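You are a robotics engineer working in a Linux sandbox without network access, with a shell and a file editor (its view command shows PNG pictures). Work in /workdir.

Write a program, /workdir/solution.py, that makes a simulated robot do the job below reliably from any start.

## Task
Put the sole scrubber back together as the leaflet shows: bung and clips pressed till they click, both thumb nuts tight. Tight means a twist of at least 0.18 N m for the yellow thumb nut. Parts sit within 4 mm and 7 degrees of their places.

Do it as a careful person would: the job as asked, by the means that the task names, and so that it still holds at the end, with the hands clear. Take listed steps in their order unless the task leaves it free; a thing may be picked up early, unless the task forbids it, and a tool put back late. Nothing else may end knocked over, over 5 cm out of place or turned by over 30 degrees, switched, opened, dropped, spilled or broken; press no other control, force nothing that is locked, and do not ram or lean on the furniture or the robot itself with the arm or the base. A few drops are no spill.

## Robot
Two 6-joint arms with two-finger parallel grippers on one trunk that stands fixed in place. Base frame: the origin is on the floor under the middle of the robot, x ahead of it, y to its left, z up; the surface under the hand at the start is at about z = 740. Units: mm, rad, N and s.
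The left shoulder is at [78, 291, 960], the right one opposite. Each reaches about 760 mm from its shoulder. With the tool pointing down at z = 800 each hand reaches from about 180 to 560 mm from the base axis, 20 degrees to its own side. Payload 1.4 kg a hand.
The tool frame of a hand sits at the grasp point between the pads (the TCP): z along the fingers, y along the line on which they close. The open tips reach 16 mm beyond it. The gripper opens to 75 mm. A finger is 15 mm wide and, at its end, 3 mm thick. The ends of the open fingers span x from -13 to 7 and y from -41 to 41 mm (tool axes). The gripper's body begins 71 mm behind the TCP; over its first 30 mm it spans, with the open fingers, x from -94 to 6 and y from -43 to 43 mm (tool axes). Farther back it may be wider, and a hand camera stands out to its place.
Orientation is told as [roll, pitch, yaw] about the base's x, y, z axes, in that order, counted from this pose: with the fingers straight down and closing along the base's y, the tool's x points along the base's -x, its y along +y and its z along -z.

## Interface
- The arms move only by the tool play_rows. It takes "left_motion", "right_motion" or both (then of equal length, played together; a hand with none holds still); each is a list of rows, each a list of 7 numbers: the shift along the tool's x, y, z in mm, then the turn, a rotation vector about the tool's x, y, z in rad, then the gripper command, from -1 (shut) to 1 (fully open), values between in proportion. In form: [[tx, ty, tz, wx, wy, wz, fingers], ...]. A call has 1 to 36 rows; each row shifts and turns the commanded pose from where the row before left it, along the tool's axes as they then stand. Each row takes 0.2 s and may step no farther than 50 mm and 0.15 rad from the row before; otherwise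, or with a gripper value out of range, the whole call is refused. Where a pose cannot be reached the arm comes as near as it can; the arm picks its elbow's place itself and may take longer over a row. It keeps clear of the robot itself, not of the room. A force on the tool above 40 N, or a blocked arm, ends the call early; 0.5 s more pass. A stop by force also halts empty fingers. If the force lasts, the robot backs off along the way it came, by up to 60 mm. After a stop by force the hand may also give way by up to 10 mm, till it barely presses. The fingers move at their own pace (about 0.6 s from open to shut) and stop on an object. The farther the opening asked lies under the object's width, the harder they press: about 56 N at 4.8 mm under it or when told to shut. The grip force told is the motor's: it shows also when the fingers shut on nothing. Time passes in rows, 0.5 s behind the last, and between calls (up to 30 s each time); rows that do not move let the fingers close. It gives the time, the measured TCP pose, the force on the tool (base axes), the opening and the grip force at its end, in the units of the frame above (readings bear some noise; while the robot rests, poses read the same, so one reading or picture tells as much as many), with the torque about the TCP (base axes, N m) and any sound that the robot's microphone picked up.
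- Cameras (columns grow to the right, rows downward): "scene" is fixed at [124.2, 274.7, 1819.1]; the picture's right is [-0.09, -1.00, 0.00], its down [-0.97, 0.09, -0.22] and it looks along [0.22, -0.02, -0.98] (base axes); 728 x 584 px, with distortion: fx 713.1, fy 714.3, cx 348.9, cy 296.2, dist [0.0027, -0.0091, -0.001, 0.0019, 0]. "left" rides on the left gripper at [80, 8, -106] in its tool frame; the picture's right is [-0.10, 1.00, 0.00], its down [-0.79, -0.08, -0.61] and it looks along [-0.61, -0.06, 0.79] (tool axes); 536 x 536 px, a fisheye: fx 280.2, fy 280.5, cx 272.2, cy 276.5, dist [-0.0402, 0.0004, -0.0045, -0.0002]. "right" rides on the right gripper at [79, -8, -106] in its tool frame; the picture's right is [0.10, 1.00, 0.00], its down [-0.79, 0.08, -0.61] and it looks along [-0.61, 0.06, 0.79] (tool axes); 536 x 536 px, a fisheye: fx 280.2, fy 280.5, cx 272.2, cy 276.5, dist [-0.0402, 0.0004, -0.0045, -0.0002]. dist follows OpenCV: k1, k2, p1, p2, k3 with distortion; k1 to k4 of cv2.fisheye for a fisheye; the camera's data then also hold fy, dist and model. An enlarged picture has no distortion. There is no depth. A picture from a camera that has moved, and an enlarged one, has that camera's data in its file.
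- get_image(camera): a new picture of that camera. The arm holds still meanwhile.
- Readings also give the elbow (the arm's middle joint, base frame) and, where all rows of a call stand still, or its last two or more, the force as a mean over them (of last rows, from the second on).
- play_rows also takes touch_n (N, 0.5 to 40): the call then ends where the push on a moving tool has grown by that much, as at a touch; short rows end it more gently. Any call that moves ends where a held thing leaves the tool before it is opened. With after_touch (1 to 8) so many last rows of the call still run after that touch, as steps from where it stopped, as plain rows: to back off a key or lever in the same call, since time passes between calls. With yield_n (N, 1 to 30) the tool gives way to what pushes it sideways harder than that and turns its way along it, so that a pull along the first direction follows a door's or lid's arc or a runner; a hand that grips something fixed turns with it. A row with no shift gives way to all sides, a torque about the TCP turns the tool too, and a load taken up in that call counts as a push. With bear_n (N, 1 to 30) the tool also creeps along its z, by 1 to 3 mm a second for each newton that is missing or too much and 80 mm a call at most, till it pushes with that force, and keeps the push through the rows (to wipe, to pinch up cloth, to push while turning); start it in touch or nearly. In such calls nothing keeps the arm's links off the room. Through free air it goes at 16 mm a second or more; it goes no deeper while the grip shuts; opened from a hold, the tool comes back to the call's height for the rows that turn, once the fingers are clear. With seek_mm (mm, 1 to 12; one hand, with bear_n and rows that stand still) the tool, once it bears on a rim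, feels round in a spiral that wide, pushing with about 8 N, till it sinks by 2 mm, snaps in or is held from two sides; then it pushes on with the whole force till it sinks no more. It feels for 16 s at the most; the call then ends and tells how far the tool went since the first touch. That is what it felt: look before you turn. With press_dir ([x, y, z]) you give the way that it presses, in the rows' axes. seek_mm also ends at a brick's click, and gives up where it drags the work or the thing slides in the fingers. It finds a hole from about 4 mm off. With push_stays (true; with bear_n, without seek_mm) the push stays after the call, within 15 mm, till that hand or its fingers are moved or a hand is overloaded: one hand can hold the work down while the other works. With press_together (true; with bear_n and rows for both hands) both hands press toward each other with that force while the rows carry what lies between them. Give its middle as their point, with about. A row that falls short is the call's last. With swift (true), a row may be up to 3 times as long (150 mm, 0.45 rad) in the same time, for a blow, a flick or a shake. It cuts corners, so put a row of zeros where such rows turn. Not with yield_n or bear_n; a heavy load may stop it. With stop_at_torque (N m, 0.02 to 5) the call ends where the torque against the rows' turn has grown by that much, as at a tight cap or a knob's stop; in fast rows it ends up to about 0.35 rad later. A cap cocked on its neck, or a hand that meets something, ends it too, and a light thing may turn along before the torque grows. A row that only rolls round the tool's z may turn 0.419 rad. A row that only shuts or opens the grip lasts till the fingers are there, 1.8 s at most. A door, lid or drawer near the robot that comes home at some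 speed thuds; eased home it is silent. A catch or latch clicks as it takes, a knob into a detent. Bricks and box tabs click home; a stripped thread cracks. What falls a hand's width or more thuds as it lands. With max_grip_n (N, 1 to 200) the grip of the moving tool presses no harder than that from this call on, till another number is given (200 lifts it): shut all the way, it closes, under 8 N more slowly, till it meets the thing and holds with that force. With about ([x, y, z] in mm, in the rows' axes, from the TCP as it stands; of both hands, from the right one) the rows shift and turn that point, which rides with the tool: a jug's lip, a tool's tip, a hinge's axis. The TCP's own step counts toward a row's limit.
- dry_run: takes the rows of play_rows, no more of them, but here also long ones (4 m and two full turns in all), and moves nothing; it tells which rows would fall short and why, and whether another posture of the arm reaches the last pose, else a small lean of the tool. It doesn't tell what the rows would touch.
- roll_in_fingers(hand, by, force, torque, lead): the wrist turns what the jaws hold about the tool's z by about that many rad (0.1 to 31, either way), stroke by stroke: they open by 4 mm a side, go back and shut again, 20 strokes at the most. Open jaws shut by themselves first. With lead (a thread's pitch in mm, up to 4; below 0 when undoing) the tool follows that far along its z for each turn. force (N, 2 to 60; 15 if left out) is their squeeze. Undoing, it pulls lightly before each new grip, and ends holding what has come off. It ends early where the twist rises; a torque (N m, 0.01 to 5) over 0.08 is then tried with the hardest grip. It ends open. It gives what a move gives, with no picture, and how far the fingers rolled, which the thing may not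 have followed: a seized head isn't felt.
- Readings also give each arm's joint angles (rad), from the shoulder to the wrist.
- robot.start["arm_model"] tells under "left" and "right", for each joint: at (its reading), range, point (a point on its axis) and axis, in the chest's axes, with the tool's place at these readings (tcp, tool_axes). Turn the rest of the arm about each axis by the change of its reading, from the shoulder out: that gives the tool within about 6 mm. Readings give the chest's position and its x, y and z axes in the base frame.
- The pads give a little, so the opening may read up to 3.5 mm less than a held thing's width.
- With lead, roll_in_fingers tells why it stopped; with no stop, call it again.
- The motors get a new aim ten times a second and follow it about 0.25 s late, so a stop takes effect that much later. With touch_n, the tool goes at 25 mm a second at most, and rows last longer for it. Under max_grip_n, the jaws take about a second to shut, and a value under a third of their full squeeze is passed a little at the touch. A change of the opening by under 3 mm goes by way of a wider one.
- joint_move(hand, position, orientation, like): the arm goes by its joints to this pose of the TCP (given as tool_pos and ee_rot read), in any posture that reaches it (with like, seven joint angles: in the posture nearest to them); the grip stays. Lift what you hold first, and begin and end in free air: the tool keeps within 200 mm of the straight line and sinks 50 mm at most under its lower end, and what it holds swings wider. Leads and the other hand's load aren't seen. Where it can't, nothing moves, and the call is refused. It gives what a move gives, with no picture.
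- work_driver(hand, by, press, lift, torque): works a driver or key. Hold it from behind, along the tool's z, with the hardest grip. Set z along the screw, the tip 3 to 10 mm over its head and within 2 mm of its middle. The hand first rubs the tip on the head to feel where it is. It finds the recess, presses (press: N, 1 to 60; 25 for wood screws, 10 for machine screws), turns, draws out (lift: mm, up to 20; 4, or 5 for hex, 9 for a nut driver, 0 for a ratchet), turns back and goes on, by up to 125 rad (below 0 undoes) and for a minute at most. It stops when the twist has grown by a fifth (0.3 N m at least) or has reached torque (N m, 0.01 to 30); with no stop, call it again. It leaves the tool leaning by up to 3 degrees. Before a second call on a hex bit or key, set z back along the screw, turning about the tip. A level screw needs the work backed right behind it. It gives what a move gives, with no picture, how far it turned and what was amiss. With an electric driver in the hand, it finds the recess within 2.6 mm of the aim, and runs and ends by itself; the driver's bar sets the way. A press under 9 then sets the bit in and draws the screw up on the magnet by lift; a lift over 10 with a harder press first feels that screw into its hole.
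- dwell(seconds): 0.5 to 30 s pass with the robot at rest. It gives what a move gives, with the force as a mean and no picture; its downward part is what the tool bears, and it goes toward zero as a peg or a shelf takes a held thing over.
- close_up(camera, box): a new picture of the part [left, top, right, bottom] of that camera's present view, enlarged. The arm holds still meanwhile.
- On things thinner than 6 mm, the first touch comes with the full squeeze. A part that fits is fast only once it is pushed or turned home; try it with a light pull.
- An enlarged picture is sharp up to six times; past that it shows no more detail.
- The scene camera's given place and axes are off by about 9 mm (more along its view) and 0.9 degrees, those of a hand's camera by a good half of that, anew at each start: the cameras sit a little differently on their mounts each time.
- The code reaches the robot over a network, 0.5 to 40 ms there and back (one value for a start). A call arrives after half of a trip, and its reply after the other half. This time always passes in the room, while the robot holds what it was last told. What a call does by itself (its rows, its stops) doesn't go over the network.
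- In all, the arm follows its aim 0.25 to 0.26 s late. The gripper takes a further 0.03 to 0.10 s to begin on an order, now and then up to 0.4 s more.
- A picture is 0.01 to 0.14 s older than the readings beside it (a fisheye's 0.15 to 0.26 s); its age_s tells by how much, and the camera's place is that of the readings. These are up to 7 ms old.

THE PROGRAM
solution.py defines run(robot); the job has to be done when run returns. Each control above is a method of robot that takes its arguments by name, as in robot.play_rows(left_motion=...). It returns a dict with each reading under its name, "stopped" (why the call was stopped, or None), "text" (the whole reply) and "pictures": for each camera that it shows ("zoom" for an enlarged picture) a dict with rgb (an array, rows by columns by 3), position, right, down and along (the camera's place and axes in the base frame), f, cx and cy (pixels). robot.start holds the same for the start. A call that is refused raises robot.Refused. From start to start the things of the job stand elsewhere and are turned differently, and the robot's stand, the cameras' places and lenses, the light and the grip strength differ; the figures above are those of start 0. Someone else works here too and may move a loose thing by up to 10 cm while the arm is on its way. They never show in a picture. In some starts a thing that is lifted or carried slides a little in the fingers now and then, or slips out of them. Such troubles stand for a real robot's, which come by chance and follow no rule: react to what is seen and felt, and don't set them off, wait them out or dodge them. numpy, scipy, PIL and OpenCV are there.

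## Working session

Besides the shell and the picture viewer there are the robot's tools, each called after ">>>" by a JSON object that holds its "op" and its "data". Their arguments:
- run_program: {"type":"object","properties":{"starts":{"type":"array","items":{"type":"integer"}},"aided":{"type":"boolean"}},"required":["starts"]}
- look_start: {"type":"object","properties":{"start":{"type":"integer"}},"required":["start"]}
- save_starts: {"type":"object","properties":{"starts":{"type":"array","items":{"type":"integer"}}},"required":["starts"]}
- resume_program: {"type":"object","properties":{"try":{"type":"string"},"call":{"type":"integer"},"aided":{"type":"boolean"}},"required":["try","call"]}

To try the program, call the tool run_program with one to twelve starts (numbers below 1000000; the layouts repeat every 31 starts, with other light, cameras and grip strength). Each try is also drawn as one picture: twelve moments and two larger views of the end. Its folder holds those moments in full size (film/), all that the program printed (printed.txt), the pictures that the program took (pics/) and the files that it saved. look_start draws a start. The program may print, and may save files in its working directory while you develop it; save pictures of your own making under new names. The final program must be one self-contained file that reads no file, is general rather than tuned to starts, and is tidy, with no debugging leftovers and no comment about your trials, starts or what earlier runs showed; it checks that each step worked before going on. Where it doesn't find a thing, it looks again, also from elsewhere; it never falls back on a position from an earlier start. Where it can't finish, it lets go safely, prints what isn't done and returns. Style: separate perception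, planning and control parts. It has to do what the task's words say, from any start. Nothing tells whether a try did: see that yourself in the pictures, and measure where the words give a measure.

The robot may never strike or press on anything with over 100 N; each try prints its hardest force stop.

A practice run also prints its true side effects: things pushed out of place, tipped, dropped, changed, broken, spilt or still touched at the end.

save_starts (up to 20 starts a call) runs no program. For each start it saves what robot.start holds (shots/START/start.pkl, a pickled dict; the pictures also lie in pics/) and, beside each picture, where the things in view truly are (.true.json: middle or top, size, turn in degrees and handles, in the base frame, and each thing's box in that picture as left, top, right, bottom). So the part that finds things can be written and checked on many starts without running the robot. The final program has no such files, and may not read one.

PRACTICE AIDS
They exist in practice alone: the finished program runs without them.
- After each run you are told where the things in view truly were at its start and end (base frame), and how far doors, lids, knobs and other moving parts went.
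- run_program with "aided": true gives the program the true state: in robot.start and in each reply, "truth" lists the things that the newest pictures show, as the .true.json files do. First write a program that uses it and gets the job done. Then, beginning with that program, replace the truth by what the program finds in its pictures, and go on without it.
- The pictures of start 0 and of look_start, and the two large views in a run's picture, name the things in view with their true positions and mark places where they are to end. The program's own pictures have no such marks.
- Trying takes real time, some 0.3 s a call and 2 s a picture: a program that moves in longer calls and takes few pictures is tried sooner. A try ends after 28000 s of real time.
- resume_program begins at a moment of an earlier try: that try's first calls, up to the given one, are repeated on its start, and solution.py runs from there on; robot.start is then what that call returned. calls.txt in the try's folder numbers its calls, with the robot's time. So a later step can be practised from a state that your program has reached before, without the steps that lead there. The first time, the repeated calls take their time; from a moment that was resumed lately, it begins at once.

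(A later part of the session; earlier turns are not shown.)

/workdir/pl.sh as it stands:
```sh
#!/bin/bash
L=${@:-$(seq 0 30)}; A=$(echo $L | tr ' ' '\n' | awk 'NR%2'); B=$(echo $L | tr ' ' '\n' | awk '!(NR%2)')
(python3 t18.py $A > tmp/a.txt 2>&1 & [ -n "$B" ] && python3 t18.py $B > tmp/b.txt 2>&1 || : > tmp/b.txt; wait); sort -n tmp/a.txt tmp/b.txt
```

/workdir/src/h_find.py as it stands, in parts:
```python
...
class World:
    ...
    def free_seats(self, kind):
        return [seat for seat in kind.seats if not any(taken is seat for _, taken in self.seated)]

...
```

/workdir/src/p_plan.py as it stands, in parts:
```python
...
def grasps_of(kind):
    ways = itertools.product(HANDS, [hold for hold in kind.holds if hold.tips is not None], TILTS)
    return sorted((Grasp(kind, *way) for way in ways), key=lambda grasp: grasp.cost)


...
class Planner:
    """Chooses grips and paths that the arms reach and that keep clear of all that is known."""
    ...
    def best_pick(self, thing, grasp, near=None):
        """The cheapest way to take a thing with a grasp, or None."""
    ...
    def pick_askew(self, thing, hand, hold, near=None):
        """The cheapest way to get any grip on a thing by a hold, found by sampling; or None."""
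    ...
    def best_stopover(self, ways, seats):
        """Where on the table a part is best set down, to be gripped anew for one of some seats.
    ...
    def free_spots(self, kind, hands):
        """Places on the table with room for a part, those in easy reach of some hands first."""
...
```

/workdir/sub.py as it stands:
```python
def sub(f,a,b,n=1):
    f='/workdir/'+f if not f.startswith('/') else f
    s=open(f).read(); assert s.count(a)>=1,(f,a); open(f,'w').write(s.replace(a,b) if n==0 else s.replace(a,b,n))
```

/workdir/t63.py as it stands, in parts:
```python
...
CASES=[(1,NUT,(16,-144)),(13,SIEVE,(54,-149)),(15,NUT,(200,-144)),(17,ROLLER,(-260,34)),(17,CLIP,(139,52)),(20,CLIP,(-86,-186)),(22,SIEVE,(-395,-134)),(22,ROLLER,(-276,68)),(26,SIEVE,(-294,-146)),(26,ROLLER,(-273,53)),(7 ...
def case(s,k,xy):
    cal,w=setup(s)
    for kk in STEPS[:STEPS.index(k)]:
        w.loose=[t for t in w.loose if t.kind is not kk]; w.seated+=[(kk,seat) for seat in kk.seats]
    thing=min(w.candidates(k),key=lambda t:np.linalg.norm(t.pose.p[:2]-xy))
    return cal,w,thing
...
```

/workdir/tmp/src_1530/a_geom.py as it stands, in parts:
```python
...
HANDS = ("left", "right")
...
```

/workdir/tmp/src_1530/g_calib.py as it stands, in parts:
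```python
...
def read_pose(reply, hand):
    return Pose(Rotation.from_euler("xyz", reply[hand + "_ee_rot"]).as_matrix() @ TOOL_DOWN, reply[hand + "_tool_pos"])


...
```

```bash
cd /workdir && cat > t64.py <<'EOF'
import pickle,sys,glob,numpy as np,math
from dev import *
np.set_printoptions(precision=1,suppress=True,linewidth=200)
for run in sys.argv[1:]:
    L=pickle.load(open(f'runs/{run}/log.pkl','rb'))['log']
    L=[e for e in L if e[1]=='play_rows']
    for i,(n,name,kw,r) in enumerate(L):
        hand='left' if 'left_motion' in kw else 'right'
        if 'snap' in str(r.get('heard')) and 24<r[hand+'_opening']<29 or 'snap' in str(r.get('heard')) and 14<r[hand+'_opening']<18:
            P=read_pose(r,hand)
            if 'max_grip_n' in kw: continue
            s=f'{run[4:]} {n} {hand[0]} tilt {180-math.degrees(P.lean):.0f} w {r[hand+"_opening"]:.0f} F {np.array(r[hand+"_force"])}'
            for (m,_,k2,r2) in L[i+1:i+4]:
                Q=read_pose(r2,hand); d=Q.p-P.p
                yl=P.R[:,1]; xl=np.cross(yl,[0,0,1.]); 
                s+=f' | {np.array([d@xl,d@yl,d[2]])} o{r2[hand+"_opening"]:.0f} {r2.get("heard") or ""}'
            print(s)
EOF
python3 t64.py $(ls runs | grep ^019)
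```

```text
start101 186 r tilt 15 w 27 F [0.5 2.9 4.4] | [1.8 0.5 0.2] o27  | [1.7 0.6 0. ] o35  | [ 0.   0.2 34.1] o35 pop
start101 238 r tilt 13 w 27 F [0.2 2.3 5.1] | [1.4 0.5 0.2] o27  | [0.7 2.  0.2] o35  | [-1.7  3.  34.9] o35 pop
start101 288 r tilt 15 w 27 F [1.  5.3 3.5] | [1.6 0.4 0.2] o27  | [1.6 0.5 0. ] o35  | [-0.3 -1.7 35.5] o35 
start101 350 r tilt 23 w 27 F [-0.1 -3.4  4.7] | [-1.2 -1.2  0.1] o27  | [-2.  -0.2 -2.1] o35  | [-5.3 -1.8 28.5] o35 pop
start101 388 l tilt 16 w 27 F [ 1.7 -3.4  6.4] | [ 2.  -0.7  0.6] o27  | [-0.1 -4.3 -3.4] o35  | [-2.1 -3.9 30.6] o35 pop
start101 444 l tilt 15 w 27 F [ 0.8 -2.7  3.7] | [ 1.8 -0.6  0.4] o27  | [ 0.7 -2.9 -2.3] o35  | [-0.7 -2.2 32.4] o35 pop
start101 486 l tilt 17 w 27 F [ 3.1 -4.4  6.1] | [ 2.2 -0.8  0.5] o27  | [ 2.1 -1.2  0.1] o35  | [-1.  -2.2 34.5] o35 pop
start101 538 l tilt 16 w 27 F [ 0.4 -1.2  2.5] | [ 2.7 -0.7  0.4] o27  | [ 2.6 -1.3  0.4] o35  | [ 1.  -0.6 34.7] o35 pop
start101 598 l tilt 16 w 27 F [ 1.7 -1.1  4.4] | [ 3.1 -0.4  0.1] o27  | [ 3.  -0.5  0. ] o35  | [ 1.1  0.5 36.4] o35 
start102 200 l tilt 9 w 27 F [1.5 1.7 2.2] | [-1.6  1.5  0.1] o27  | [-1.7  1.5  0.1] o35  | [-2.8  2.8 36.1] o35 
start102 268 l tilt 17 w 27 F [-0.8 -2.2  2.4] | [ 1.8  0.2 -0.1] o27  | [ 1.7 -0.  -0.5] o35  | [ 0.2  1.8 34.4] o35 
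start107 184 l tilt 16 w 27 F [ 0.5 -2.9  6.9] | [ 2.1 -0.3  0.8] o27  | [ 2.  -0.7  0.6] o35  | [ 0.4 -0.2 33.7] o35 pop
start107 208 l tilt 17 w 27 F [-0.5  1.6 -0.3] | [-0.7  2.8 42.6] o27 pop | [-3.2  2.4 39.1] o27  | [ 0.4 -1.  21.2] o27 
start107 226 l tilt 18 w 27 F [ 0.2 -3.7  4.9] | [ 2.5 -0.3  1. ] o27  | [ 2.7 -0.2  1.4] o35  | [ 0.8  0.7 35.4] o35 pop
start107 338 l tilt 18 w 27 F [ 0.2 -2.5  3.3] | [ 1.6 -0.3  0.7] o27  | [ 1.2 -1.8 -2.3] o35  | [-0.   0.7 30.7] o35 
start107 379 r tilt 22 w 27 F [-0.5  1.7  2.5] | [2.1 0.5 0.3] o27  | [ 1.   1.6 -2.3] o35  | [-0.2 -0.3 30.4] o35 
start112 225 r tilt 14 w 27 F [ 1.7 -0.9  6.1] | [-1.5 -1.  -0.1] o27  | [-1.6 -0.3  0.2] o35  | [-3.4 -1.6 35.1] o35 pop
start112 265 r tilt 14 w 27 F [ 1.3 -0.7  2.7] | [-1.6 -1.  -0.1] o27  | [-1.4 -0.8 -0.2] o35  | [-2.9 -2.2 32.2] o35 
start112 418 r tilt 15 w 27 F [-0.3  2.9  3.8] | [1.4 0.  0. ] o27  | [ 0.8  0.7 -0.5] o35  | [ 0.7  1.1 33.8] o35 
start116 226 r tilt 61 w 27 F [0.5 2.8 2.8] | [1.8 0.6 0.6] o27  | [-1.6  2.7 -2.3] o35  | [-1.1  1.9 30.7] o35 pop
start116 266 r tilt 17 w 27 F [0.6 2.5 2.9] | [2.1 0.7 0.2] o27  | [2.  0.8 0.1] o35  | [ 2.1 -2.1 37.3] o35 
start116 371 l tilt 16 w 27 F [-1.  -2.6  6.5] | [ 1.8 -0.5  0.8] o27  | [ 0.3 -2.6 -1.7] o35  | [-0.6 -0.9 33.9] o35 
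start120 199 l tilt 21 w 27 F [-1.2  2.5  4.2] | [-2.1  0.5  0.2] o27  | [-2.4  0.6  0. ] o35  | [-3.8  1.5 34.9] o35 
start120 263 l tilt 15 w 27 F [-0.2 -2.3  4. ] | [1.4 0.1 0.1] o27  | [ 1.  -2.3 -2.2] o35  | [ 1.8 -5.9 30.9] o35 pop
start120 297 l tilt 16 w 27 F [ 2.5 -3.7  4.6] | [ 3.1 -0.2  0.1] o27  | [ 1.9 -2.9 -1.8] o35  | [ 3.5 -5.6 31.9] o35 pop
start120 343 l tilt 15 w 27 F [ 1.1 -3.2  5.1] | [-1.8  0.1  0.3] o27  | [-1.4  0.6 -0.3] o35  | [-0.9  1.1 35.4] o35 
start123 271 l tilt 17 w 27 F [ 0.8 -3.2  5. ] | [ 1.3 -0.9  0.4] o27  | [-0.2 -1.7 -1.7] o35  | [-1.1 -2.5 30.5] o35 pop
start123 339 r tilt 16 w 27 F [-0.7 -2.2  6.3] | [-1.1 -0.5  0.2] o27  | [-1.9  0.6 -2.1] o35  | [-2.3 -3.3 35.7] o35 
start123 423 r tilt 14 w 27 F [-0.8  3.2  3.6] | [2.6 0.8 0.1] o27  | [ 2.1  1.  -0.5] o35  | [ 5.7 -1.  35. ] o35 
start96 192 l tilt 48 w 27 F [ 1.8 -2.5  4.1] | [ 2.  -0.3  0.9] o27  | [-0.1 -1.  -1.2] o35  | [ 0.1 -0.6 33.9] o35 
start96 242 l tilt 19 w 27 F [-1.6  4.9  4.5] | [-1.3  1.1  0.5] o27  | [-1.3  1.   0.4] o35  | [-1.4  1.8 36. ] o35 
start97 196 r tilt 14 w 27 F [2.9 5.2 7.5] | [0.8 0.5 0.2] o27  | [ 0.4  0.9 -1.8] o35  | [-0.4 -0.7 30.6] o35 
start97 270 l tilt 16 w 27 F [ 1.5 -4.1  3.7] | [ 1.5 -0.7  0.2] o27  | [ 1.1 -0.9 -0.4] o35  | [ 0.2 -0.5 34.6] o35 
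start98 191 l tilt 19 w 27 F [0.2 1.4 4.4] | [-0.7  0.3  0.3] o27  | [-0.9  0.4  0.3] o35  | [-2.9  2.9 37.7] o35 
start98 259 l tilt 13 w 27 F [ 1.4 -3.3  3.9] | [2.6 0.3 0.4] o27  | [ 2.5 -0.1  0.1] o35  | [ 0.9 -2.2 35. ] o35 
start99 205 l tilt 15 w 27 F [1.1 1.4 5. ] | [-1.8  0.4  0.3] o27  | [-1.5  0.3  0.2] o35  | [-2.6  0.7 33.7] o35 
start99 241 l tilt 46 w 27 F [ 1.1 -2.1  5. ] | [-2.1 -0.2  0.4] o27  | [-2.8  0.1 -0.1] o35  | [-2.4  0.  34.8] o35 
```

```bash
cd /workdir && cat t18.py; cat t63.py; cat tmp/hard.txt; cat src/b_arm.py
```

```text
from viz import *
import time
B=pickle.load(open('/workdir/tmp/bases.pkl','rb'))
NAMES={'red drain bung':BUNG,'steel sieve':SIEVE,'blue roller brush':ROLLER,'orange axle clip':CLIP,'black side brush':BRUSH,'yellow thumb nut':NUT,'green soap bottle':BOTTLE}
def setup(s):
    """Calibration and world of a real survey; layout 17 comes from the truth."""
    if s==17:
        d=loadstart(s); cal=Calibration(d); cal.state[[0,1,3]]=532,-75,math.radians(-135); S=cal.stand(); w=World(); w.leaflet=[([LEAFLET_BODY],upright(-270,118,TABLE))]
        for t in truth(s):
            if t['name'] in NAMES:
                k=NAMES[t['name']]; R=turn_z(math.radians(t['yaw']))
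                w.loose.append(Thing(k,S@k.resting(R,*t['centre'][:2],t['foot_top_z'][0] if k is not ROLLER else t['centre'][2]-23),1))
        return cal,w
    cal,w=restore(f'/workdir/tmp/w/ck/{s:03d}_world.pkl')
    w.loose=[t for k in STEPS for t in w.candidates(k)[:len(k.seats)]]
    if s==13: t=w.candidates(CLIP)[1]; t.pose=CLIP.resting(turn_z(math.radians(-17+88))@ON_SIDE,*t.middle[:2],TABLE)
    return cal,w
def plan_one(cal,w,k,thing):
    line=''
    for hop in range(4):
        cost,pick,goal=Planner(cal,w,thing).choose(thing,w.free_seats(k)); w.loose.remove(thing)
        if not pick: return line+f'NONE{thing.pose.p[:2].round()}',None
        line+=pick.held.hand[0]+('~' if pick.askew else f'{math.degrees(pick.grasp.tilt):.0f}'+('' if pick.grasp.hold is k.holds[0] else '*'))+f' {cost:.1f}'
        if goal in k.seats: return line,goal
        line+='>'; thing=Thing(k,goal,1); w.loose.append(thing)
    w.loose.remove(thing)
    return line+'LOOP',None
if __name__=='__main__':
  for s in map(int,sys.argv[1:]) if len(sys.argv)>1 else range(31):
    cal,w=setup(s); line=f'{s:2d} '; t0=time.time()
    for k in STEPS:
        for n in range(len(k.seats)):
            c=w.candidates(k)
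            text,seat=plan_one(cal,w,k,c[0]) if c else ('--',None)
            seat=seat or w.free_seats(k)[0]; w.seated.append((k,seat))
            if k is NUT:
                cost,hand,tools=Planner(cal,w).best_stroke(seat.shifted(-UP*7))
                text+=f' S{hand[0]}{len(tools)} {cost-2.5:.1f}' if hand else ' NOSTROKE'
            line+=f'{k.name.split()[-1][:2]} {text}|'
    print(line,round(time.time()-t0),flush=True)
from t18 import *
CASES=[(1,NUT,(16,-144)),(13,SIEVE,(54,-149)),(15,NUT,(200,-144)),(17,ROLLER,(-260,34)),(17,CLIP,(139,52)),(20,CLIP,(-86,-186)),(22,SIEVE,(-395,-134)),(22,ROLLER,(-276,68)),(26,SIEVE,(-294,-146)),(26,ROLLER,(-273,53)),(7,BRUSH,(43,136)),(11,CLIP,(-41,126)),(25,NUT,(2,159))]
def case(s,k,xy):
    cal,w=setup(s)
    for kk in STEPS[:STEPS.index(k)]:
        w.loose=[t for t in w.loose if t.kind is not kk]; w.seated+=[(kk,seat) for seat in kk.seats]
    thing=min(w.candidates(k),key=lambda t:np.linalg.norm(t.pose.p[:2]-xy))
    return cal,w,thing
if __name__=='__main__':
  for s,k,xy in CASES:
    cal,w,thing=case(s,k,xy); S=cal.stand().inv(); P=Planner(cal,w,thing,[thing])
    print('==',s,k.name,'base',S(thing.middle).round(),'yaw',round(math.degrees((S@thing.pose).yaw)),'lean',round(math.degrees(thing.pose.lean)),flush=True)
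    for hand in HANDS:
      for hold in {h.width:h for h in k.holds[::-1]}.values():
        random=np.random.default_rng(0)
        low=(0,-0.6,-0.7,-math.pi,hold.across[0]-4,0,hold.height[0]-4); high=(len(k.alike),0.6,0.7,math.pi,hold.across[1]+4,0,hold.height[1]+4)
        st=random.uniform(low,high,(60000,7)); best=[]
        for it,sc in enumerate((1,1,0.6,0.4,0.2,0)):
            R,p,c=skewed_grips(k,hold,st); R,p=thing.pose.R@R,thing.pose(p); ok=np.isfinite(c)&(R[:,2,2]<0.0)
            st,R,p,c=st[ok],R[ok],p[ok],c[ok]
            if not len(st): break
            tools=list(map(Pose,R,p)); q,slack=cal.solve(hand,tools)
            idx=np.argsort(-np.minimum(slack,15)+random.random(len(slack)))[:1500]
            cl=P.clearance([tools[i] for i in idx],q[idx],min(hold.width+7,75))
            merit=np.minimum(np.minimum(slack[idx]/10,cl*2),1.5)-0.05*c[idx]
            best=sorted(best+[(merit[j],st[i],slack[i],cl[j],c[i],q[i],tools[i]) for j,i in enumerate(idx)],key=lambda b:-b[0])[:15]
            st=np.repeat([b[1] for b in best],60,axis=0); st+=sc*random.normal(0,(0,.07,.07,.07,2,1,2),st.shape)
        if best and best[0][0]>-3:
            m,x,sl,cl,c,q,t=best[0]; K=cal.arms[hand]; reach=K.solve((cal.stand(hand).inv()@t).R[None],(cal.stand(hand).inv()@t).p[None])[1][0]
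            print('  ',hand,'w',hold.width,'merit %.2f slack %.0f (reach %.0f) clear %.2f cost %.1f'%(m,sl,reach,cl,c),'swivel/incl/tilt',np.degrees(x[1:4]).round(),x[4:].round(),'q',np.degrees(q).round(),'z',(S@t).R[:,2].round(2),'y',(S@t).R[:,1].round(2),flush=True)
== 1 thumb nut base [217.  26. 752.] yaw -89 lean 0
   left w 30 merit -0.20 slack -2 (reach 238) clear -0.09 cost 0.4 swivel/incl/tilt [ -1. -11. -22.] [-0. -1. 12.] q [ 55.  25. 129.   9.  70. -33.] z [-0.17 -0.38 -0.91] y [ 0.98  0.01 -0.18]
   right w 30 merit 0.34 slack 4 (reach 235) clear 0.18 cost 0.4 swivel/incl/tilt [  1.   8. -32.] [ 1.  1. 13.] q [ 55.  28. 128.   1.  65. -31.] z [-0.14  0.52 -0.84] y [-0.99 -0.05  0.13]
== 13 sieve base [269. 291. 749.] yaw -79 lean 0
   left w 6 merit 0.59 slack 8 (reach 310) clear 0.34 cost 1.8 swivel/incl/tilt [ 32.   4. -14.] [10.  1. 19.] q [  5.  11. 148.  13. 103.  44.] z [ 0.13  0.21 -0.97] y [-0.68  0.73  0.06]
   right w 6 merit 1.43 slack 15 (reach 16) clear 0.80 cost 1.4 swivel/incl/tilt [ -2. -20.  10.] [-15.   2.  15.] q [  72.   73.   44.   44.   89. -112.] z [ 0.13  0.36 -0.92] y [ 0.14 -0.93 -0.35]
== 15 thumb nut base [ 183. -345.  750.] yaw -135 lean 0
   left w 30 merit -0.58 slack -5 (reach 0) clear -0.18 cost 1.6 swivel/incl/tilt [-18. -16.  33.] [-0. -2. 17.] q [ 69.  91.  15.  46.  63. 112.] z [-0.25 -0.53 -0.81] y [-0.64  0.72 -0.27]
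   right w 30 merit 0.25 slack 3 (reach 258) clear 0.17 cost 1.0 swivel/incl/tilt [-2.  2. 36.] [ 4. -2. 16.] q [ 12.  38. 134.  40. 107. -27.] z [-0.45 -0.39 -0.8 ] y [-0.68  0.73  0.03]
== 17 roller brush base [740.  85. 771.] yaw -130 lean 0
   left w 8 merit 1.43 slack 16 (reach 16) clear 0.75 cost 1.5 swivel/incl/tilt [ -6. -35. -31.] [72.  0.  2.] q [  8.  87.  42. -20.  87.  73.] z [ 0.92 -0.18 -0.33] y [-0.26  0.33 -0.91]
   left w 47 merit 1.50 slack 32 (reach 32) clear 0.95 cost 0.0 swivel/incl/tilt [ 0. -2.  2.] [-4.  0. -4.] q [  16.   77.   54.   -8.   72. -103.] z [ 0.68 -0.51 -0.53] y [ 0.41 -0.34  0.85]
   right w 8 merit -2.15 slack -21 (reach -21) clear -1.04 cost 1.3 swivel/incl/tilt [-15.  14. 147.] [62. -2. -2.] q [ 39. 100.  14.   2. 129. -75.] z [ 0.93 -0.04 -0.35] y [-0.35 -0.03 -0.93]
   right w 47 merit -1.61 slack -15 (reach -15) clear -0.76 cost 1.2 swivel/incl/tilt [-23.   4. 109.] [26. -1. -1.] q [ 27.  95.  14.  12.  69. -64.] z [ 0.56  0.68 -0.48] y [-0.71  0.09 -0.7 ]
== 17 axle clip base [ 470. -210.  754.] yaw 72 lean 0
   left w 28 merit -2.37 slack 16 (reach 16) clear -1.09 cost 3.9 swivel/incl/tilt [ 11.  36. -22.] [10. -3. 15.] q [ 58.  76.  42.  20. 101. -50.] z [ 0.5  -0.44 -0.75] y [ 0.8  -0.1   0.59]
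   right w 17 merit -1.74 slack 167 (reach 181) clear -0.79 cost 3.3 swivel/incl/tilt [-25.  25.   2.] [-20.  -4.  19.] q [  1.  37. 113.  13.  70.  46.] z [ 0.27  0.33 -0.9 ] y [0.61 0.66 0.43]
   right w 28 merit -2.58 slack 45 (reach 93) clear -1.23 cost 2.2 swivel/incl/tilt [ -1. -24.  28.] [ 8. -2. 10.] q [ -7.  58.  84.  56.  58. 103.] z [-0.19  0.55 -0.81] y [ 0.87 -0.29 -0.4 ]
== 20 axle clip base [180. 223. 758.] yaw -5 lean 0
   left w 17 merit -0.89 slack -7 (reach 266) clear -0.38 cost 2.4 swivel/incl/tilt [-33.  10.  37.] [ 5. -2. 17.] q [ -7.  38. 137.  40.  72.  42.] z [-0.48 -0.38 -0.79] y [-0.77  0.61  0.17]
   left w 28 merit 0.73 slack 8 (reach 332) clear 0.40 cost 1.1 swivel/incl/tilt [ 5.  7. -2.] [ 7.  0. 24.] q [ 31.   6. 153.  22.  98.  30.] z [ 0.04  0.13 -0.99] y [0.01 0.99 0.13]
   right w 17 merit -1.44 slack -12 (reach 0) clear -0.56 cost 5.1 swivel/incl/tilt [ 35.  37. -47.] [-5. -3. 18.] q [ 63.  88.  18.  67.  33. -36.] z [-0.72  0.42 -0.54] y [-0.69 -0.4   0.6 ]
   right w 28 merit 0.60 slack 7 (reach 16) clear 0.35 cost 1.1 swivel/incl/tilt [ 8.  8. -1.] [ 6. -1. 27.] q [72. 69. 43. 58. 88. 72.] z [ 0.    0.14 -0.99] y [-0.04  0.99  0.14]
== 22 sieve base [651. 242. 751.] yaw -17 lean 0
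   left w 6 merit 1.48 slack 16 (reach 16) clear 0.78 cost 0.4 swivel/incl/tilt [ -8.  -9. -43.] [-10.   1.  15.] q [ 14.  73.  43.  45. 130.  75.] z [ 0.41  0.56 -0.72] y [-0.89  0.43 -0.16]
== 22 roller brush base [709.  15. 766.] yaw -136 lean 0
   left w 8 merit 1.35 slack 19 (reach 19) clear 0.71 cost 1.4 swivel/incl/tilt [  0.  25. -28.] [72. -1.  2.] q [  20.   79.   46.   13.   42. -110.] z [ 0.17 -0.85 -0.51] y [ 0.41 -0.41  0.82]
   left w 47 merit 0.27 slack 6 (reach 6) clear 0.16 cost 1.1 swivel/incl/tilt [   0.  -11. -181.] [-36.   4.   1.] q [  26.   82.   31.   27.   76. -104.] z [ 0.44 -0.49 -0.75] y [ 0.52 -0.54  0.66]
   right w 8 merit 0.34 slack 4 (reach 4) clear 0.25 cost 2.1 swivel/incl/tilt [-30.  31. 160.] [68. -0. -3.] q [ 29.  80.  30.  32.  94. -53.] z [ 0.56  0.2  -0.8 ] y [-0.82  0.23 -0.52]
   right w 47 merit -1.19 slack -10 (reach -10) clear -0.56 cost 1.4 swivel/incl/tilt [ 19. -13. -37.] [-37.  -3.  -1.] q [ 27.  88.  15.  34.  88. -46.] z [ 0.57  0.32 -0.76] y [-0.81  0.36 -0.46]
== 26 sieve base [571. -28. 753.] yaw 23 lean 0
   left w 6 merit 1.50 slack 35 (reach 35) clear 0.87 cost 0.0 swivel/incl/tilt [  0.   0. -41.] [-1. -0. 14.] q [ 29.  67.  57.  22.  67. -31.] z [ 0.26 -0.6  -0.76] y [0.92 0.39 0.01]
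   right w 6 merit 1.47 slack 16 (reach 16) clear 0.76 cost 0.5 swivel/incl/tilt [  7. -14. -12.] [-11.   1.  14.] q [ 27.  71.  44.  52.  76. -90.] z [ 0.1   0.29 -0.95] y [-0.84 -0.48 -0.24]
== 26 roller brush base [ 698. -182.  768.] yaw -135 lean 0
   left w 8 merit -2.34 slack -23 (reach -23) clear -1.10 cost 1.5 swivel/incl/tilt [  3.   0. -14.] [63. -1.  5.] q [ 42. 103.  14. -15.  73. -86.] z [ 0.5  -0.83 -0.24] y [ 0.23 -0.14  0.96]
   left w 47 merit -2.80 slack -27 (reach -27) clear -1.32 cost 1.6 swivel/incl/tilt [-24.   2. 173.] [-31.   3.  -3.] q [ 40. 102.  14. -13.  79. -65.] z [ 0.6  -0.76 -0.24] y [0.48 0.1  0.87]
   right w 8 merit 1.45 slack 38 (reach 38) clear 0.79 cost 1.0 swivel/incl/tilt [ -0.  -4. 162.] [75. -0.  1.] q [ 11.  64.  60.  26. 100. -39.] z [ 0.51 -0.08 -0.86] y [-0.64  0.62 -0.44]
   right w 47 merit 0.65 slack 7 (reach 7) clear 0.35 cost 1.1 swivel/incl/tilt [ -8.  -3. -23.] [-37.  -1.   3.] q [ 11.  76.  35.  39.  93. -29.] z [ 0.5   0.03 -0.86] y [-0.58  0.76 -0.31]
== 7 side brush base [657. 133. 769.] yaw -91 lean 0
   left w 55 merit 1.45 slack 15 (reach 15) clear 0.77 cost 1.0 swivel/incl/tilt [  1.   0. -35.] [-1.  0. 49.] q [ 13.  70.  42.  36.  81. -17.] z [ 0.49 -0.28 -0.82] y [0.5  0.87 0.  ]
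   right w 55 merit -1.12 slack -10 (reach -10) clear -0.53 cost 1.3 swivel/incl/tilt [ -4.  11. -65.] [-3. -1. 44.] q [31. 93. 15.  6. 62. -2.] z [ 0.46  0.79 -0.41] y [-0.8   0.57  0.19]
== 11 axle clip base [599.  51. 759.] yaw -73 lean 0
   left w 17 merit 0.68 slack 8 (reach 8) clear 0.37 cost 1.4 swivel/incl/tilt [-20.  -5. -26.] [ 6. -0. 29.] q [27. 74. 35. 42. 97. 22.] z [ 0.44 -0.09 -0.89] y [ 0.04  1.   -0.09]
   left w 28 merit 0.07 slack 2 (reach 2) clear 0.11 cost 1.9 swivel/incl/tilt [ 36.  -7. -26.] [-1.  0. 23.] q [ 25.  80.  24.  50.  79. -11.] z [ 0.29 -0.35 -0.89] y [ 0.59  0.8  -0.12]
   right w 17 merit -0.22 slack 1 (reach 1) clear 0.00 cost 4.6 swivel/incl/tilt [-17.  40. -19.] [ 5. -1. 23.] q [22. 87. 21. 39. 64. 38.] z [ 0.32  0.61 -0.72] y [-0.    0.76  0.65]
   right w 28 merit -1.59 slack -14 (reach -14) clear -0.74 cost 2.1 swivel/incl/tilt [  4. -24. -57.] [-6. -4. 22.] q [ 20.  90.  16.  53.  32. -91.] z [-0.1   0.86 -0.5 ] y [-0.85 -0.34 -0.4 ]
== 25 thumb nut base [675.  37. 747.] yaw -90 lean 0
   left w 30 merit -1.01 slack -9 (reach -9) clear -0.49 cost 0.8 swivel/incl/tilt [-11.  11. -44.] [-1.  0. 14.] q [ 19.  89.  14.  38.  61. -50.] z [ 0.35 -0.61 -0.71] y [0.93 0.32 0.19]
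   right w 30 merit -0.71 slack -6 (reach -6) clear -0.32 cost 1.3 swivel/incl/tilt [  7. -10. -54.] [-3. -3. 17.] q [ 24.  92.  13.  24.  61. -37.] z [ 0.42  0.7  -0.58] y [-0.9   0.4  -0.17]


# The robot keeps some balls round its open hand (middle, radius) off its own body (boxes with a margin).
HAND_BALLS = np.array([(x, side * y, z, radius) for side in (-1, 1) for x, y, z, radius in (
    (-2, 34, 9, 21), (-6, 38, -14, 26), (-3, 50, -53, 25), (-44, 41, -45, 30), (-82, 47, -60, 29), (-8, 25, -75, 26),
    (89, 9, -121, 24), (55, 3, -120, 21), (-46, 0, -121, 43), (-43, 0, -190, 43), (-44, 0, -240, 40))], float)
OWN_BODY = (((-75, -424, 798), (151, 424, 854), 0), ((-45, 0, 850), (-45, 0, 1400), 75),
            *(((62, y, 850), (62, y, 967), 50) for y in (-300, 300)))


class Kinematics:
    """Closed-form kinematics of one arm, built from the robot's own arm model."""

    JOINTS = [0, 1, 3, 4, 5, 6]

    def __init__(self, start, hand):
        model = start["arm_model"][hand]
        chest = Pose(np.array(start["chest axes"], float).T, start["chest position"])
        self.at = np.array(model["at"])[self.JOINTS]
        self.limits = np.array(model["range"])[self.JOINTS]
        self.points = chest(np.array(model["point"])[self.JOINTS])
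        self.axes = unit(np.array(model["axis"])[self.JOINTS] @ chest.R.T)
        u, _, vt = np.linalg.svd(chest.R @ np.array(model["tool_axes"]).T)
        self.tool = Pose(u @ vt, chest(model["tcp"]))
        self.foot = self.points[0]
        self.roll_sense = np.sign(self.axes[5] @ self.tool.R[:, 2])
        self.normal = self.axes[1]
        self.radial = np.cross(self.normal, UP)
        self.cross = self.points[4] + self.axes[4] * ((self.points[5] - self.points[4]) @ self.axes[4])
        self.shoulder, elbow, wrist, cross = (self._flat(p - self.foot) for p in (*self.points[1:4], self.cross))
        self.upper, self.fore, self.palm = elbow - self.shoulder, wrist - elbow, cross - wrist

    def _flat(self, v):
        return v @ UP + 1j * (v @ self.radial)

    def tool_at(self, q):
        R, p = np.eye(3), np.zeros(3)
        for point, axis, angle in zip(self.points, self.axes, q - self.at):
            step = turn(axis * angle)
            R, p = R @ step, p + R @ (point - step @ point)
        return Pose(R, p) @ self.tool

    def solve(self, R, p):
        """Joint angles for stacks of tool poses, and how many mm of reach are left at each."""
        change = R @ self.tool.R.T
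        cross = p + change @ (self.cross - self.tool.p) - self.foot
        swing = wrap(np.arctan2(cross[:, 1], cross[:, 0]) - math.atan2(self.radial[1], self.radial[0]))
        change = Rotation.from_rotvec(-swing[:, None] * UP).as_matrix() @ change
        yaw_axis, roll_axis = self.axes[4], self.axes[5]
        roll_now = change @ roll_axis
        side = np.cross(yaw_axis, roll_axis) @ self.normal
        lean = math.atan2(roll_axis @ self.normal, abs(side))
        yaw = (np.arcsin(np.clip(roll_now @ self.normal, -1, 1)) - lean) * np.sign(side)
        yawed = Rotation.from_rotvec(yaw[:, None] * yaw_axis).as_matrix()
        pitch = np.angle(self._flat(roll_now) / self._flat(yawed @ roll_axis))
        pitched = Rotation.from_rotvec(pitch[:, None] * self.normal).as_matrix()
        roll = Rotation.from_matrix(np.swapaxes(pitched @ yawed, 1, 2) @ change).as_rotvec() @ roll_axis
        wrist = cross[:, 2] + 1j * np.hypot(cross[:, 0], cross[:, 1]) - self.palm * np.exp(1j * pitch) - self.shoulder
        a, b, span = abs(self.upper), abs(self.fore), np.abs(wrist)
        bend = np.arccos(np.clip((span ** 2 - a * a - b * b) / (2 * a * b), -1, 1))
        lift = wrap(np.angle(wrist) - np.angle(a + b * np.exp(1j * bend)) - np.angle(self.upper))
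        elbow = bend - np.angle(self.fore / self.upper)
        q = self.at + np.stack([swing * self.axes[0, 2], lift, elbow, pitch - lift - elbow, yaw, roll], -1)
        return wrap(q), a + b - span

    def room(self, q):
        """For a stack of joint angles, how far the hand is from the body and the joints from their stops (3 mm a degree)."""
        balls = self.tool(HAND_BALLS[:, :3])
        for point, axis, angles in list(zip(self.points, self.axes, (q - self.at).T))[::-1]:
            balls = (balls - point) @ Rotation.from_rotvec(-angles[:, None] * axis).as_matrix() + point
        gaps = [np.linalg.norm(balls - np.clip(balls, low, high), axis=-1) - margin for low, high, margin in OWN_BODY]
        stops = np.degrees(np.minimum(q - self.limits[:, 0], self.limits[:, 1] - q)) * 3
        return np.minimum((np.min(gaps, axis=0) - HAND_BALLS[:, 3]).min(axis=1) - 3, stops.min(axis=1))

    def joints_of(self, pose):
        return self.solve(pose.R[None], pose.p[None])[0][0]
```

```bash
cd /workdir && time ./pl.sh | cut -c1-260
```

```text
                                 ~~~~~~~~~~^^^^^^^^^^^^^^^^^^^^^^^^^^^^^
                   ~~~~~~~~~~~~~~~~~~~~~~~~~~~^^^^^^^^^^^^^^^^^^^^^^^
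                 ^^^^^^^^^^^^^^^^^^
              ~~~~~~~~^^^^^^^^^^^^^^
           ~~~~~~~~~~~~~~^^^^^^^^^^^^^^
    cost,pick,goal=Planner(cal,w,thing).choose(thing,w.free_seats(k)); w.loose.remove(thing)
    for pick, cost in zip(picks, self.costs(grasp.hand, chains, opening)):
    for tried in self.world.in_vain:
    pick = self.best_pick(thing, grasp) if grasp.cost < best[0] else None
    text,seat=plan_one(cal,w,k,c[0]) if c else ('--',None)
  File "/workdir/src/p_plan.py", line 165, in costs
  File "/workdir/src/p_plan.py", line 190, in best_pick
  File "/workdir/src/p_plan.py", line 288, in choose
  File "/workdir/t18.py", line 21, in plan_one
  File "/workdir/t18.py", line 34, in <module>
AttributeError: 'World' object has no attribute 'in_vain'
Traceback (most recent call last):
real	0m1.147s
user	0m2.007s
sys	0m0.126s
```

```bash
cd /workdir && PYTHONPATH=. python3 - <<'EOF'
from sub import sub
sub('t18.py',"_world.pkl')\n","_world.pkl'); w.in_vain=[]\n")
EOF
time ./pl.sh | cut -c1-260
```

```text
 0 bu l15 0.1|si l15 0.3|br l15 0.2|cl l15 0.2|cl r30* 3.1>l15 0.1|br l22 0.1|br l30 1.0|nu l15 0.0 Sl17 0.1|nu l22 0.1 Sl17 0.3|bo r22 0.1| 5
 1 bu l15 0.3|si r~ 2.2>r15 0.1|br l15 0.2|cl r15 0.1|cl r-7* 1.8>r15 0.1|br r15 0.0|br l22 2.1|nu NONE[  16. -144.] Sl17 0.1|nu r-30 0.9 Sr17 0.1|bo r15 0.0| 24
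 2 bu l15 0.2|si l7 0.2|br l15 0.2|cl l7 0.2|cl l45 0.6|br l15 0.0|br l22 0.2|nu l7 0.2 Sl17 0.1|nu l38 0.3 Sl17 0.1|bo l15 0.0| 3
 3 bu l15 0.1|si l15 0.2|br l15 0.2|cl l15 0.8|cl l45 0.6|br r~ 2.3>l22 0.1|br r30 0.3|nu r22 0.1 Sr17 0.4|nu r45 0.4 Sl17 0.2|bo r15 0.0| 12
 4 bu l15 0.1|si l0 0.3|br l15 0.2|cl r15 0.1|cl l~ 1.8>l15 0.1|br r30 0.4|br r45 0.5|nu r45 0.7 Sl17 0.1|nu r22 0.2 Sr17 0.3|bo r15 0.1| 28
 5 bu l15 0.1|si l15 0.1|br l15 0.2|cl l22 0.2|cl r~ 1.6>l15 0.1|br r45* 0.6|br l38 0.3|nu l15 0.0 Sl17 0.1|nu l22 0.2 Sl17 0.4|bo l45* 1.1| 38
 6 bu l15 0.1|si l15 0.0|br l22 1.1|cl l15 0.2|cl l38 1.8|br l22 1.1|br l15 0.0|nu l15 0.1 Sl17 0.1|nu -- Sl17 0.1|bo l15 0.0| 3
 7 bu l15 0.1|si l15 0.1|br l15 2.7|cl l15 0.2|cl l15 0.2|br l38 0.3|br NONE[ 43. 136.]|nu l30 0.2 Sl17 0.4|nu r45 1.5 Sl15 1.0|bo r30 0.2| 31
 8 bu l45 2.3>l15 0.1|si l15 0.1|br l15 0.2|cl l-30 1.0|cl r15 0.1|br r22 0.2|br r45 0.5|nu l22 0.3 Sl17 0.5|nu r22 0.1 Sr17 0.3|bo r60* 1.1| 7
 9 bu l15 0.1|si l7 0.2|br l15 0.2|cl l7 1.8|cl l30* 1.8>l15 0.2|br r22 0.1|br l38 0.3|nu l0 0.8 Sl17 0.1|nu r15 0.0 Sr17 0.2|bo r60 0.7| 5
10 bu l15 0.1|si l15 0.0|br l15 2.8|cl l22 0.3|cl l15 0.1|br r45 0.4|br r60 4.9>l30 0.2|nu l38 0.3 Sl17 0.4|nu r38 0.3 Sr16 1.1|bo r15 0.0| 27
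11 bu l15 0.1|si l15 0.1|br l15 0.2|cl l15 0.4|cl NONE[-41. 126.]|br r30 0.2|br r~ 2.7>l22 0.2|nu l22 0.1 Sl17 0.3|nu r30 0.2 Sr17 0.4|bo r15 0.1| 27
12 bu l15 0.1|si l22 0.3|br l15 0.2|cl l15 0.7|cl l~ 1.8>l15 0.2|br l15 0.0|br l38 0.3|nu l15 0.0 Sl17 0.1|nu l15 0.0 Sl17 0.1|bo r15 0.0| 34
13 bu l15 0.1|si NONE[  54. -149.]|br l15 0.2|cl l15* 1.6>l22 0.2|cl l~ 3.1>r60 1.1|br l15 0.0|br l15 0.1|nu l15 0.0 Sl17 0.1|nu l15 0.1 Sl17 0.1|bo l22 0.1| 27
14 bu l15 0.1|si l15 0.1|br l15 0.2|cl l15 0.2|cl r22 0.3|br r45 0.4|br l30 0.2|nu r45 1.3 Sr16 0.8|nu r15 1.3>l30 0.2 Sl17 0.6|bo r15 0.0| 4
15 bu r38 1.6>r15 0.2|si r15 0.2|br r38 2.8|cl r-7 1.3|cl r7 1.5|br r15 0.0|br r-7 0.5|nu r15 0.0 Sr17 0.1|nu NONE[ 200. -144.] Sr17 0.1|bo r15 0.1| 35
16 bu l15 0.1|si l15 0.1|br l15 0.3|cl l22 0.3|cl l-7* 1.8>l15 0.1|br l22 0.1|br l15 0.1|nu l15 0.1 Sl17 0.1|nu l7 0.1 Sl17 0.1|bo l7 0.2| 4
17 bu l45 2.1>r15 0.6|si l30 0.3|br NONE[-260.   34.]|cl l53 2.8>r15 0.1|cl NONE[139.  52.]|br r15 0.1|br r45 0.7|nu r15 0.2 Sr17 0.1|nu r45 1.2 Sl10 3.3|bo r15 0.0| 39
18 bu l15 0.1|si l15 0.1|br l15 0.3|cl l45 0.6|cl r22 0.2|br r38 0.3|br r53 1.0|nu l30 0.3 Sl17 0.6|nu r38 0.4 Sr16 0.8|bo r15 0.0| 5
19 bu l22 1.7|si r22 0.2|br l15 0.4|cl r15 0.3|cl r~ 2.9>r15 0.3|br r22 0.1|br r30* 0.4|nu r15 0.1 Sr17 0.2|nu r30 0.2 Sl17 0.8|bo r38 0.3| 18
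20 bu l15 0.1|si l-7 2.3|br l15 0.2|cl NONE[ -86. -186.]|cl r~ 3.4>r15 0.1|br r38 0.7|br l22 0.2|nu l15 0.0 Sl17 0.1|nu r22 0.1 Sl17 0.1|bo r15 0.0| 24
21 bu l15 0.1|si l15 0.6|br l15 0.2|cl r7 2.7|cl l7 2.2|br r30 0.2|br l30 1.4|nu l-7 0.9 Sl17 0.1|nu r45 0.5 Sl17 0.1|bo r15 0.0| 6
22 bu l45 1.7>r7 0.2|si NONE[-395. -134.]|br NONE[-276.   68.]|cl r22 1.8|cl r22 1.6|br r30 0.3|br r30 0.3|nu r15 0.0 Sr17 0.1|nu r30 0.2 Sr16 0.8|bo r15 0.1| 23
23 bu l15 0.1|si l15 0.1|br l15 0.2|cl r~ 2.0>r15 0.1|cl r53 4.0>r22 0.2|br r22 0.2|br r38* 0.6|nu r22 0.1 Sr17 0.3|nu r38 0.4 Sl17 0.4|bo r15 0.0| 19
24 bu l15 0.1|si l15 0.1|br l15 0.2|cl r15 0.1|cl l15 0.1|br r38 0.3|br l~ 4.2>l15* 0.1|nu r30 0.2 Sr17 0.7|nu r45 1.8>l15 0.0 Sl17 0.1|bo l45* 1.5| 14
25 bu l15 0.1|si l15 0.1|br l15 0.9|cl l15 0.2|cl l38 1.7|br l30 0.2|br r38 0.3|nu l30 0.2 Sl17 0.6|nu NONE[  2. 159.] Sr16 0.8|bo r15 0.0| 6
26 bu r38 1.5>r15 0.2|si NONE[-294. -146.]|br NONE[-273.   53.]|cl r15 0.1|cl r~ 4.5>r15 0.2|br r15 0.1|br r22 0.2|nu r38 0.4 Sr17 0.3|nu r15 0.1 Sr17 0.1|bo r15 0.0| 29
27 bu l15 0.1|si l15 0.1|br l15 0.3|cl l22* 1.7>l15 0.2|cl l15 0.1|br l22 0.1|br r45 0.4|nu l15 0.0 Sl17 0.1|nu r45 0.4 Sl17 0.3|bo l22 0.1| 4
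28 bu l15 0.1|si l15 0.1|br l15 0.4|cl l15 0.2|cl r45* 2.2>l15 0.1|br l38 0.4|br r22 1.4>l22* 0.2|nu l22 0.1 Sl17 0.4|nu l38 0.4 Sl14 1.2|bo r30 0.2| 6
29 bu l15 0.1|si l7 0.4|br l15 0.2|cl l15 0.2|cl l30 1.2|br r38 0.4|br l22 0.3|nu r-15 1.6 Sl17 0.4|nu r45 0.6 Sl17 0.1|bo r15 0.0| 4
30 bu l15 0.2|si l15 0.1|br l15 0.2|cl l22* 2.3>l15 0.4|cl r~ 2.3>r15 0.1|br r15 0.1|br l15 0.9|nu r15 0.0 Sr17 0.1|nu r30 0.3 Sl17 0.3|bo r15 0.0| 29
real	4m56.997s
user	8m11.656s
sys	0m47.050s
```

```bash
cd /workdir && cat mont.py; ls shots/25 shots/25/pics; python3 - <<'EOF'
import cv2,numpy as np
ims=[]
for s in (1,11,15,17,20,25):
    im=cv2.imread(f'/workdir/shots/{s}/pics/000_scene.png'); 
    cv2.putText(im,str(s),(10,30),0,1,(0,0,255),2); ims.append(im)
M=np.vstack([np.hstack(ims[:3]),np.hstack(ims[3:])]); cv2.imwrite('/workdir/tmp/m.png',M); print(M.shape)
EOF
```

```text
import sys,cv2,numpy as np,os
out=sys.argv[1]; cols=int(sys.argv[2]); size=int(sys.argv[3]); fs=sys.argv[4:]
ims=[]
for f in fs:
    im=cv2.imread(f)
    s=size/max(im.shape[:2]); im=cv2.resize(im,None,fx=s,fy=s,interpolation=cv2.INTER_AREA if s<1 else cv2.INTER_CUBIC)
    cv2.putText(im,os.path.basename(f)[:-4],(4,14),0,0.45,(0,255,255),1)
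    ims.append(im)
H=max(i.shape[0] for i in ims);W=max(i.shape[1] for i in ims)
rows=(len(ims)+cols-1)//cols
M=np.zeros((rows*H,cols*W,3),np.uint8)
for k,im in enumerate(ims): M[k//cols*H:k//cols*H+im.shape[0],k%cols*W:k%cols*W+im.shape[1]]=im
cv2.imwrite(out,M)
shots/25:
pics
start.pkl

shots/25/pics:
000_left.json
000_left.png
000_left.true.json
000_right.json
000_right.png
000_right.true.json
000_scene.json
000_scene.png
000_scene.true.json
(1168, 2184, 3)
```

View /workdir/tmp/m.png

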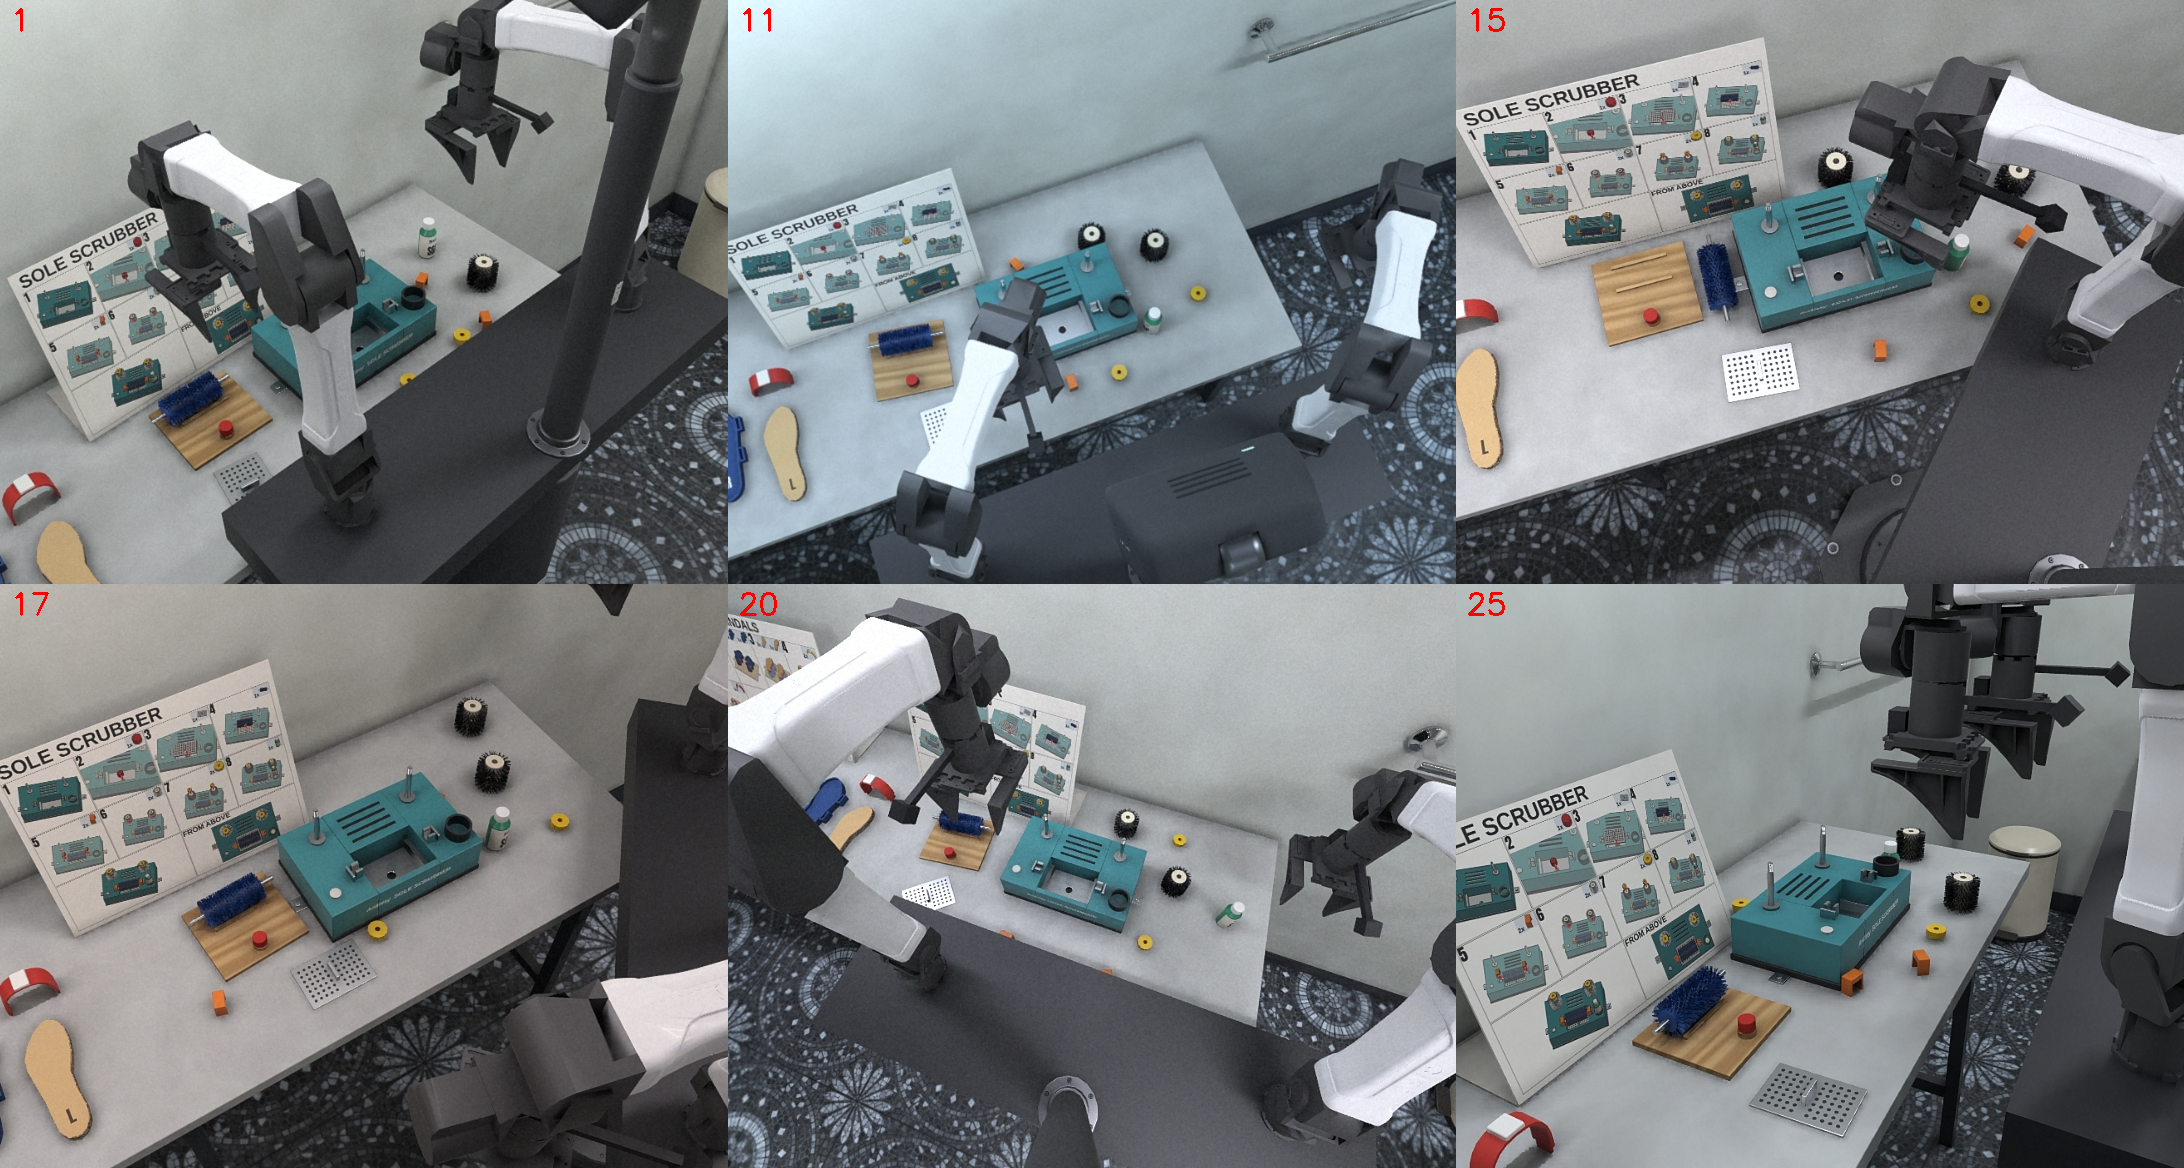

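```bash
cd /workdir && cat > t65.py <<'EOF'
from t63 import *
for s,k,xy in CASES[int(sys.argv[1])::2]:
  for empty in (0,1):
    cal,w,thing=case(s,k,xy)
    if empty:
        if k in (SIEVE,ROLLER): continue
        w.seated=[]
    P=Planner(cal,w,thing); t0=time.time()
    picks=[p for p in (P.best_pick(thing,g) for g in grasps_of(k)) if p]
    holds={h.width:h for h in k.holds[::-1]}.values()
    ask=[p for p in (P.pick_askew(thing,hand,h) for hand in HANDS for h in holds) if p]
    print(s,k.name,'empty' if empty else '','picks',len(picks),[round(p.cost,1) for p in picks[:3]],'askew',[round(p.cost,1) for p in ask],'spots',len(P.free_spots(k,['left'])),
      'stop',P.best_stopover([(p.cost,p.held) for p in sorted(picks+ask,key=lambda p:p.cost)[:6]],w.free_seats(k))[:2] if picks+ask else '',round(time.time()-t0),flush=True)
EOF
(python3 t65.py 0 > tmp/a.txt 2>&1 & python3 t65.py 1 > tmp/b.txt 2>&1; wait); sort -n tmp/a.txt tmp/b.txt
```

```text
1 thumb nut  picks 0 [] askew [] spots 40 stop  9
1 thumb nut empty picks 0 [] askew [] spots 40 stop  6
7 side brush  picks 0 [] askew [] spots 40 stop  5
7 side brush empty picks 0 [] askew [] spots 40 stop  4
11 axle clip  picks 0 [] askew [] spots 40 stop  26
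11 axle clip empty picks 0 [] askew [np.float64(2.6)] spots 40 stop (np.float64(2.8354217985151724), np.int64(0)) 20
13 sieve  picks 0 [] askew [np.float64(3.4), np.float64(2.1)] spots 0 stop (inf, 0) 15
15 thumb nut  picks 0 [] askew [] spots 40 stop  5
15 thumb nut empty picks 0 [] askew [] spots 40 stop  5
17 axle clip  picks 0 [] askew [] spots 40 stop  19
17 axle clip empty picks 0 [] askew [] spots 40 stop  21
17 roller brush  picks 0 [] askew [np.float64(2.5), np.float64(1.0)] spots 0 stop (inf, 0) 15
20 axle clip  picks 0 [] askew [] spots 40 stop  10
20 axle clip empty picks 0 [] askew [] spots 40 stop  9
22 roller brush  picks 0 [] askew [np.float64(3.3)] spots 0 stop (inf, 0) 12
22 sieve  picks 0 [] askew [np.float64(0.7)] spots 0 stop (inf, 0) 11
25 thumb nut  picks 0 [] askew [] spots 40 stop  3
25 thumb nut empty picks 0 [] askew [] spots 40 stop  4
26 roller brush  picks 0 [] askew [np.float64(1.3)] spots 0 stop (inf, 0) 15
26 sieve  picks 3 [np.float64(0.8), np.float64(0.5), np.float64(2.6)] askew [np.float64(0.1), np.float64(0.6)] spots 1 stop (np.float64(0.8182387285131829), np.int64(2)) 24
```

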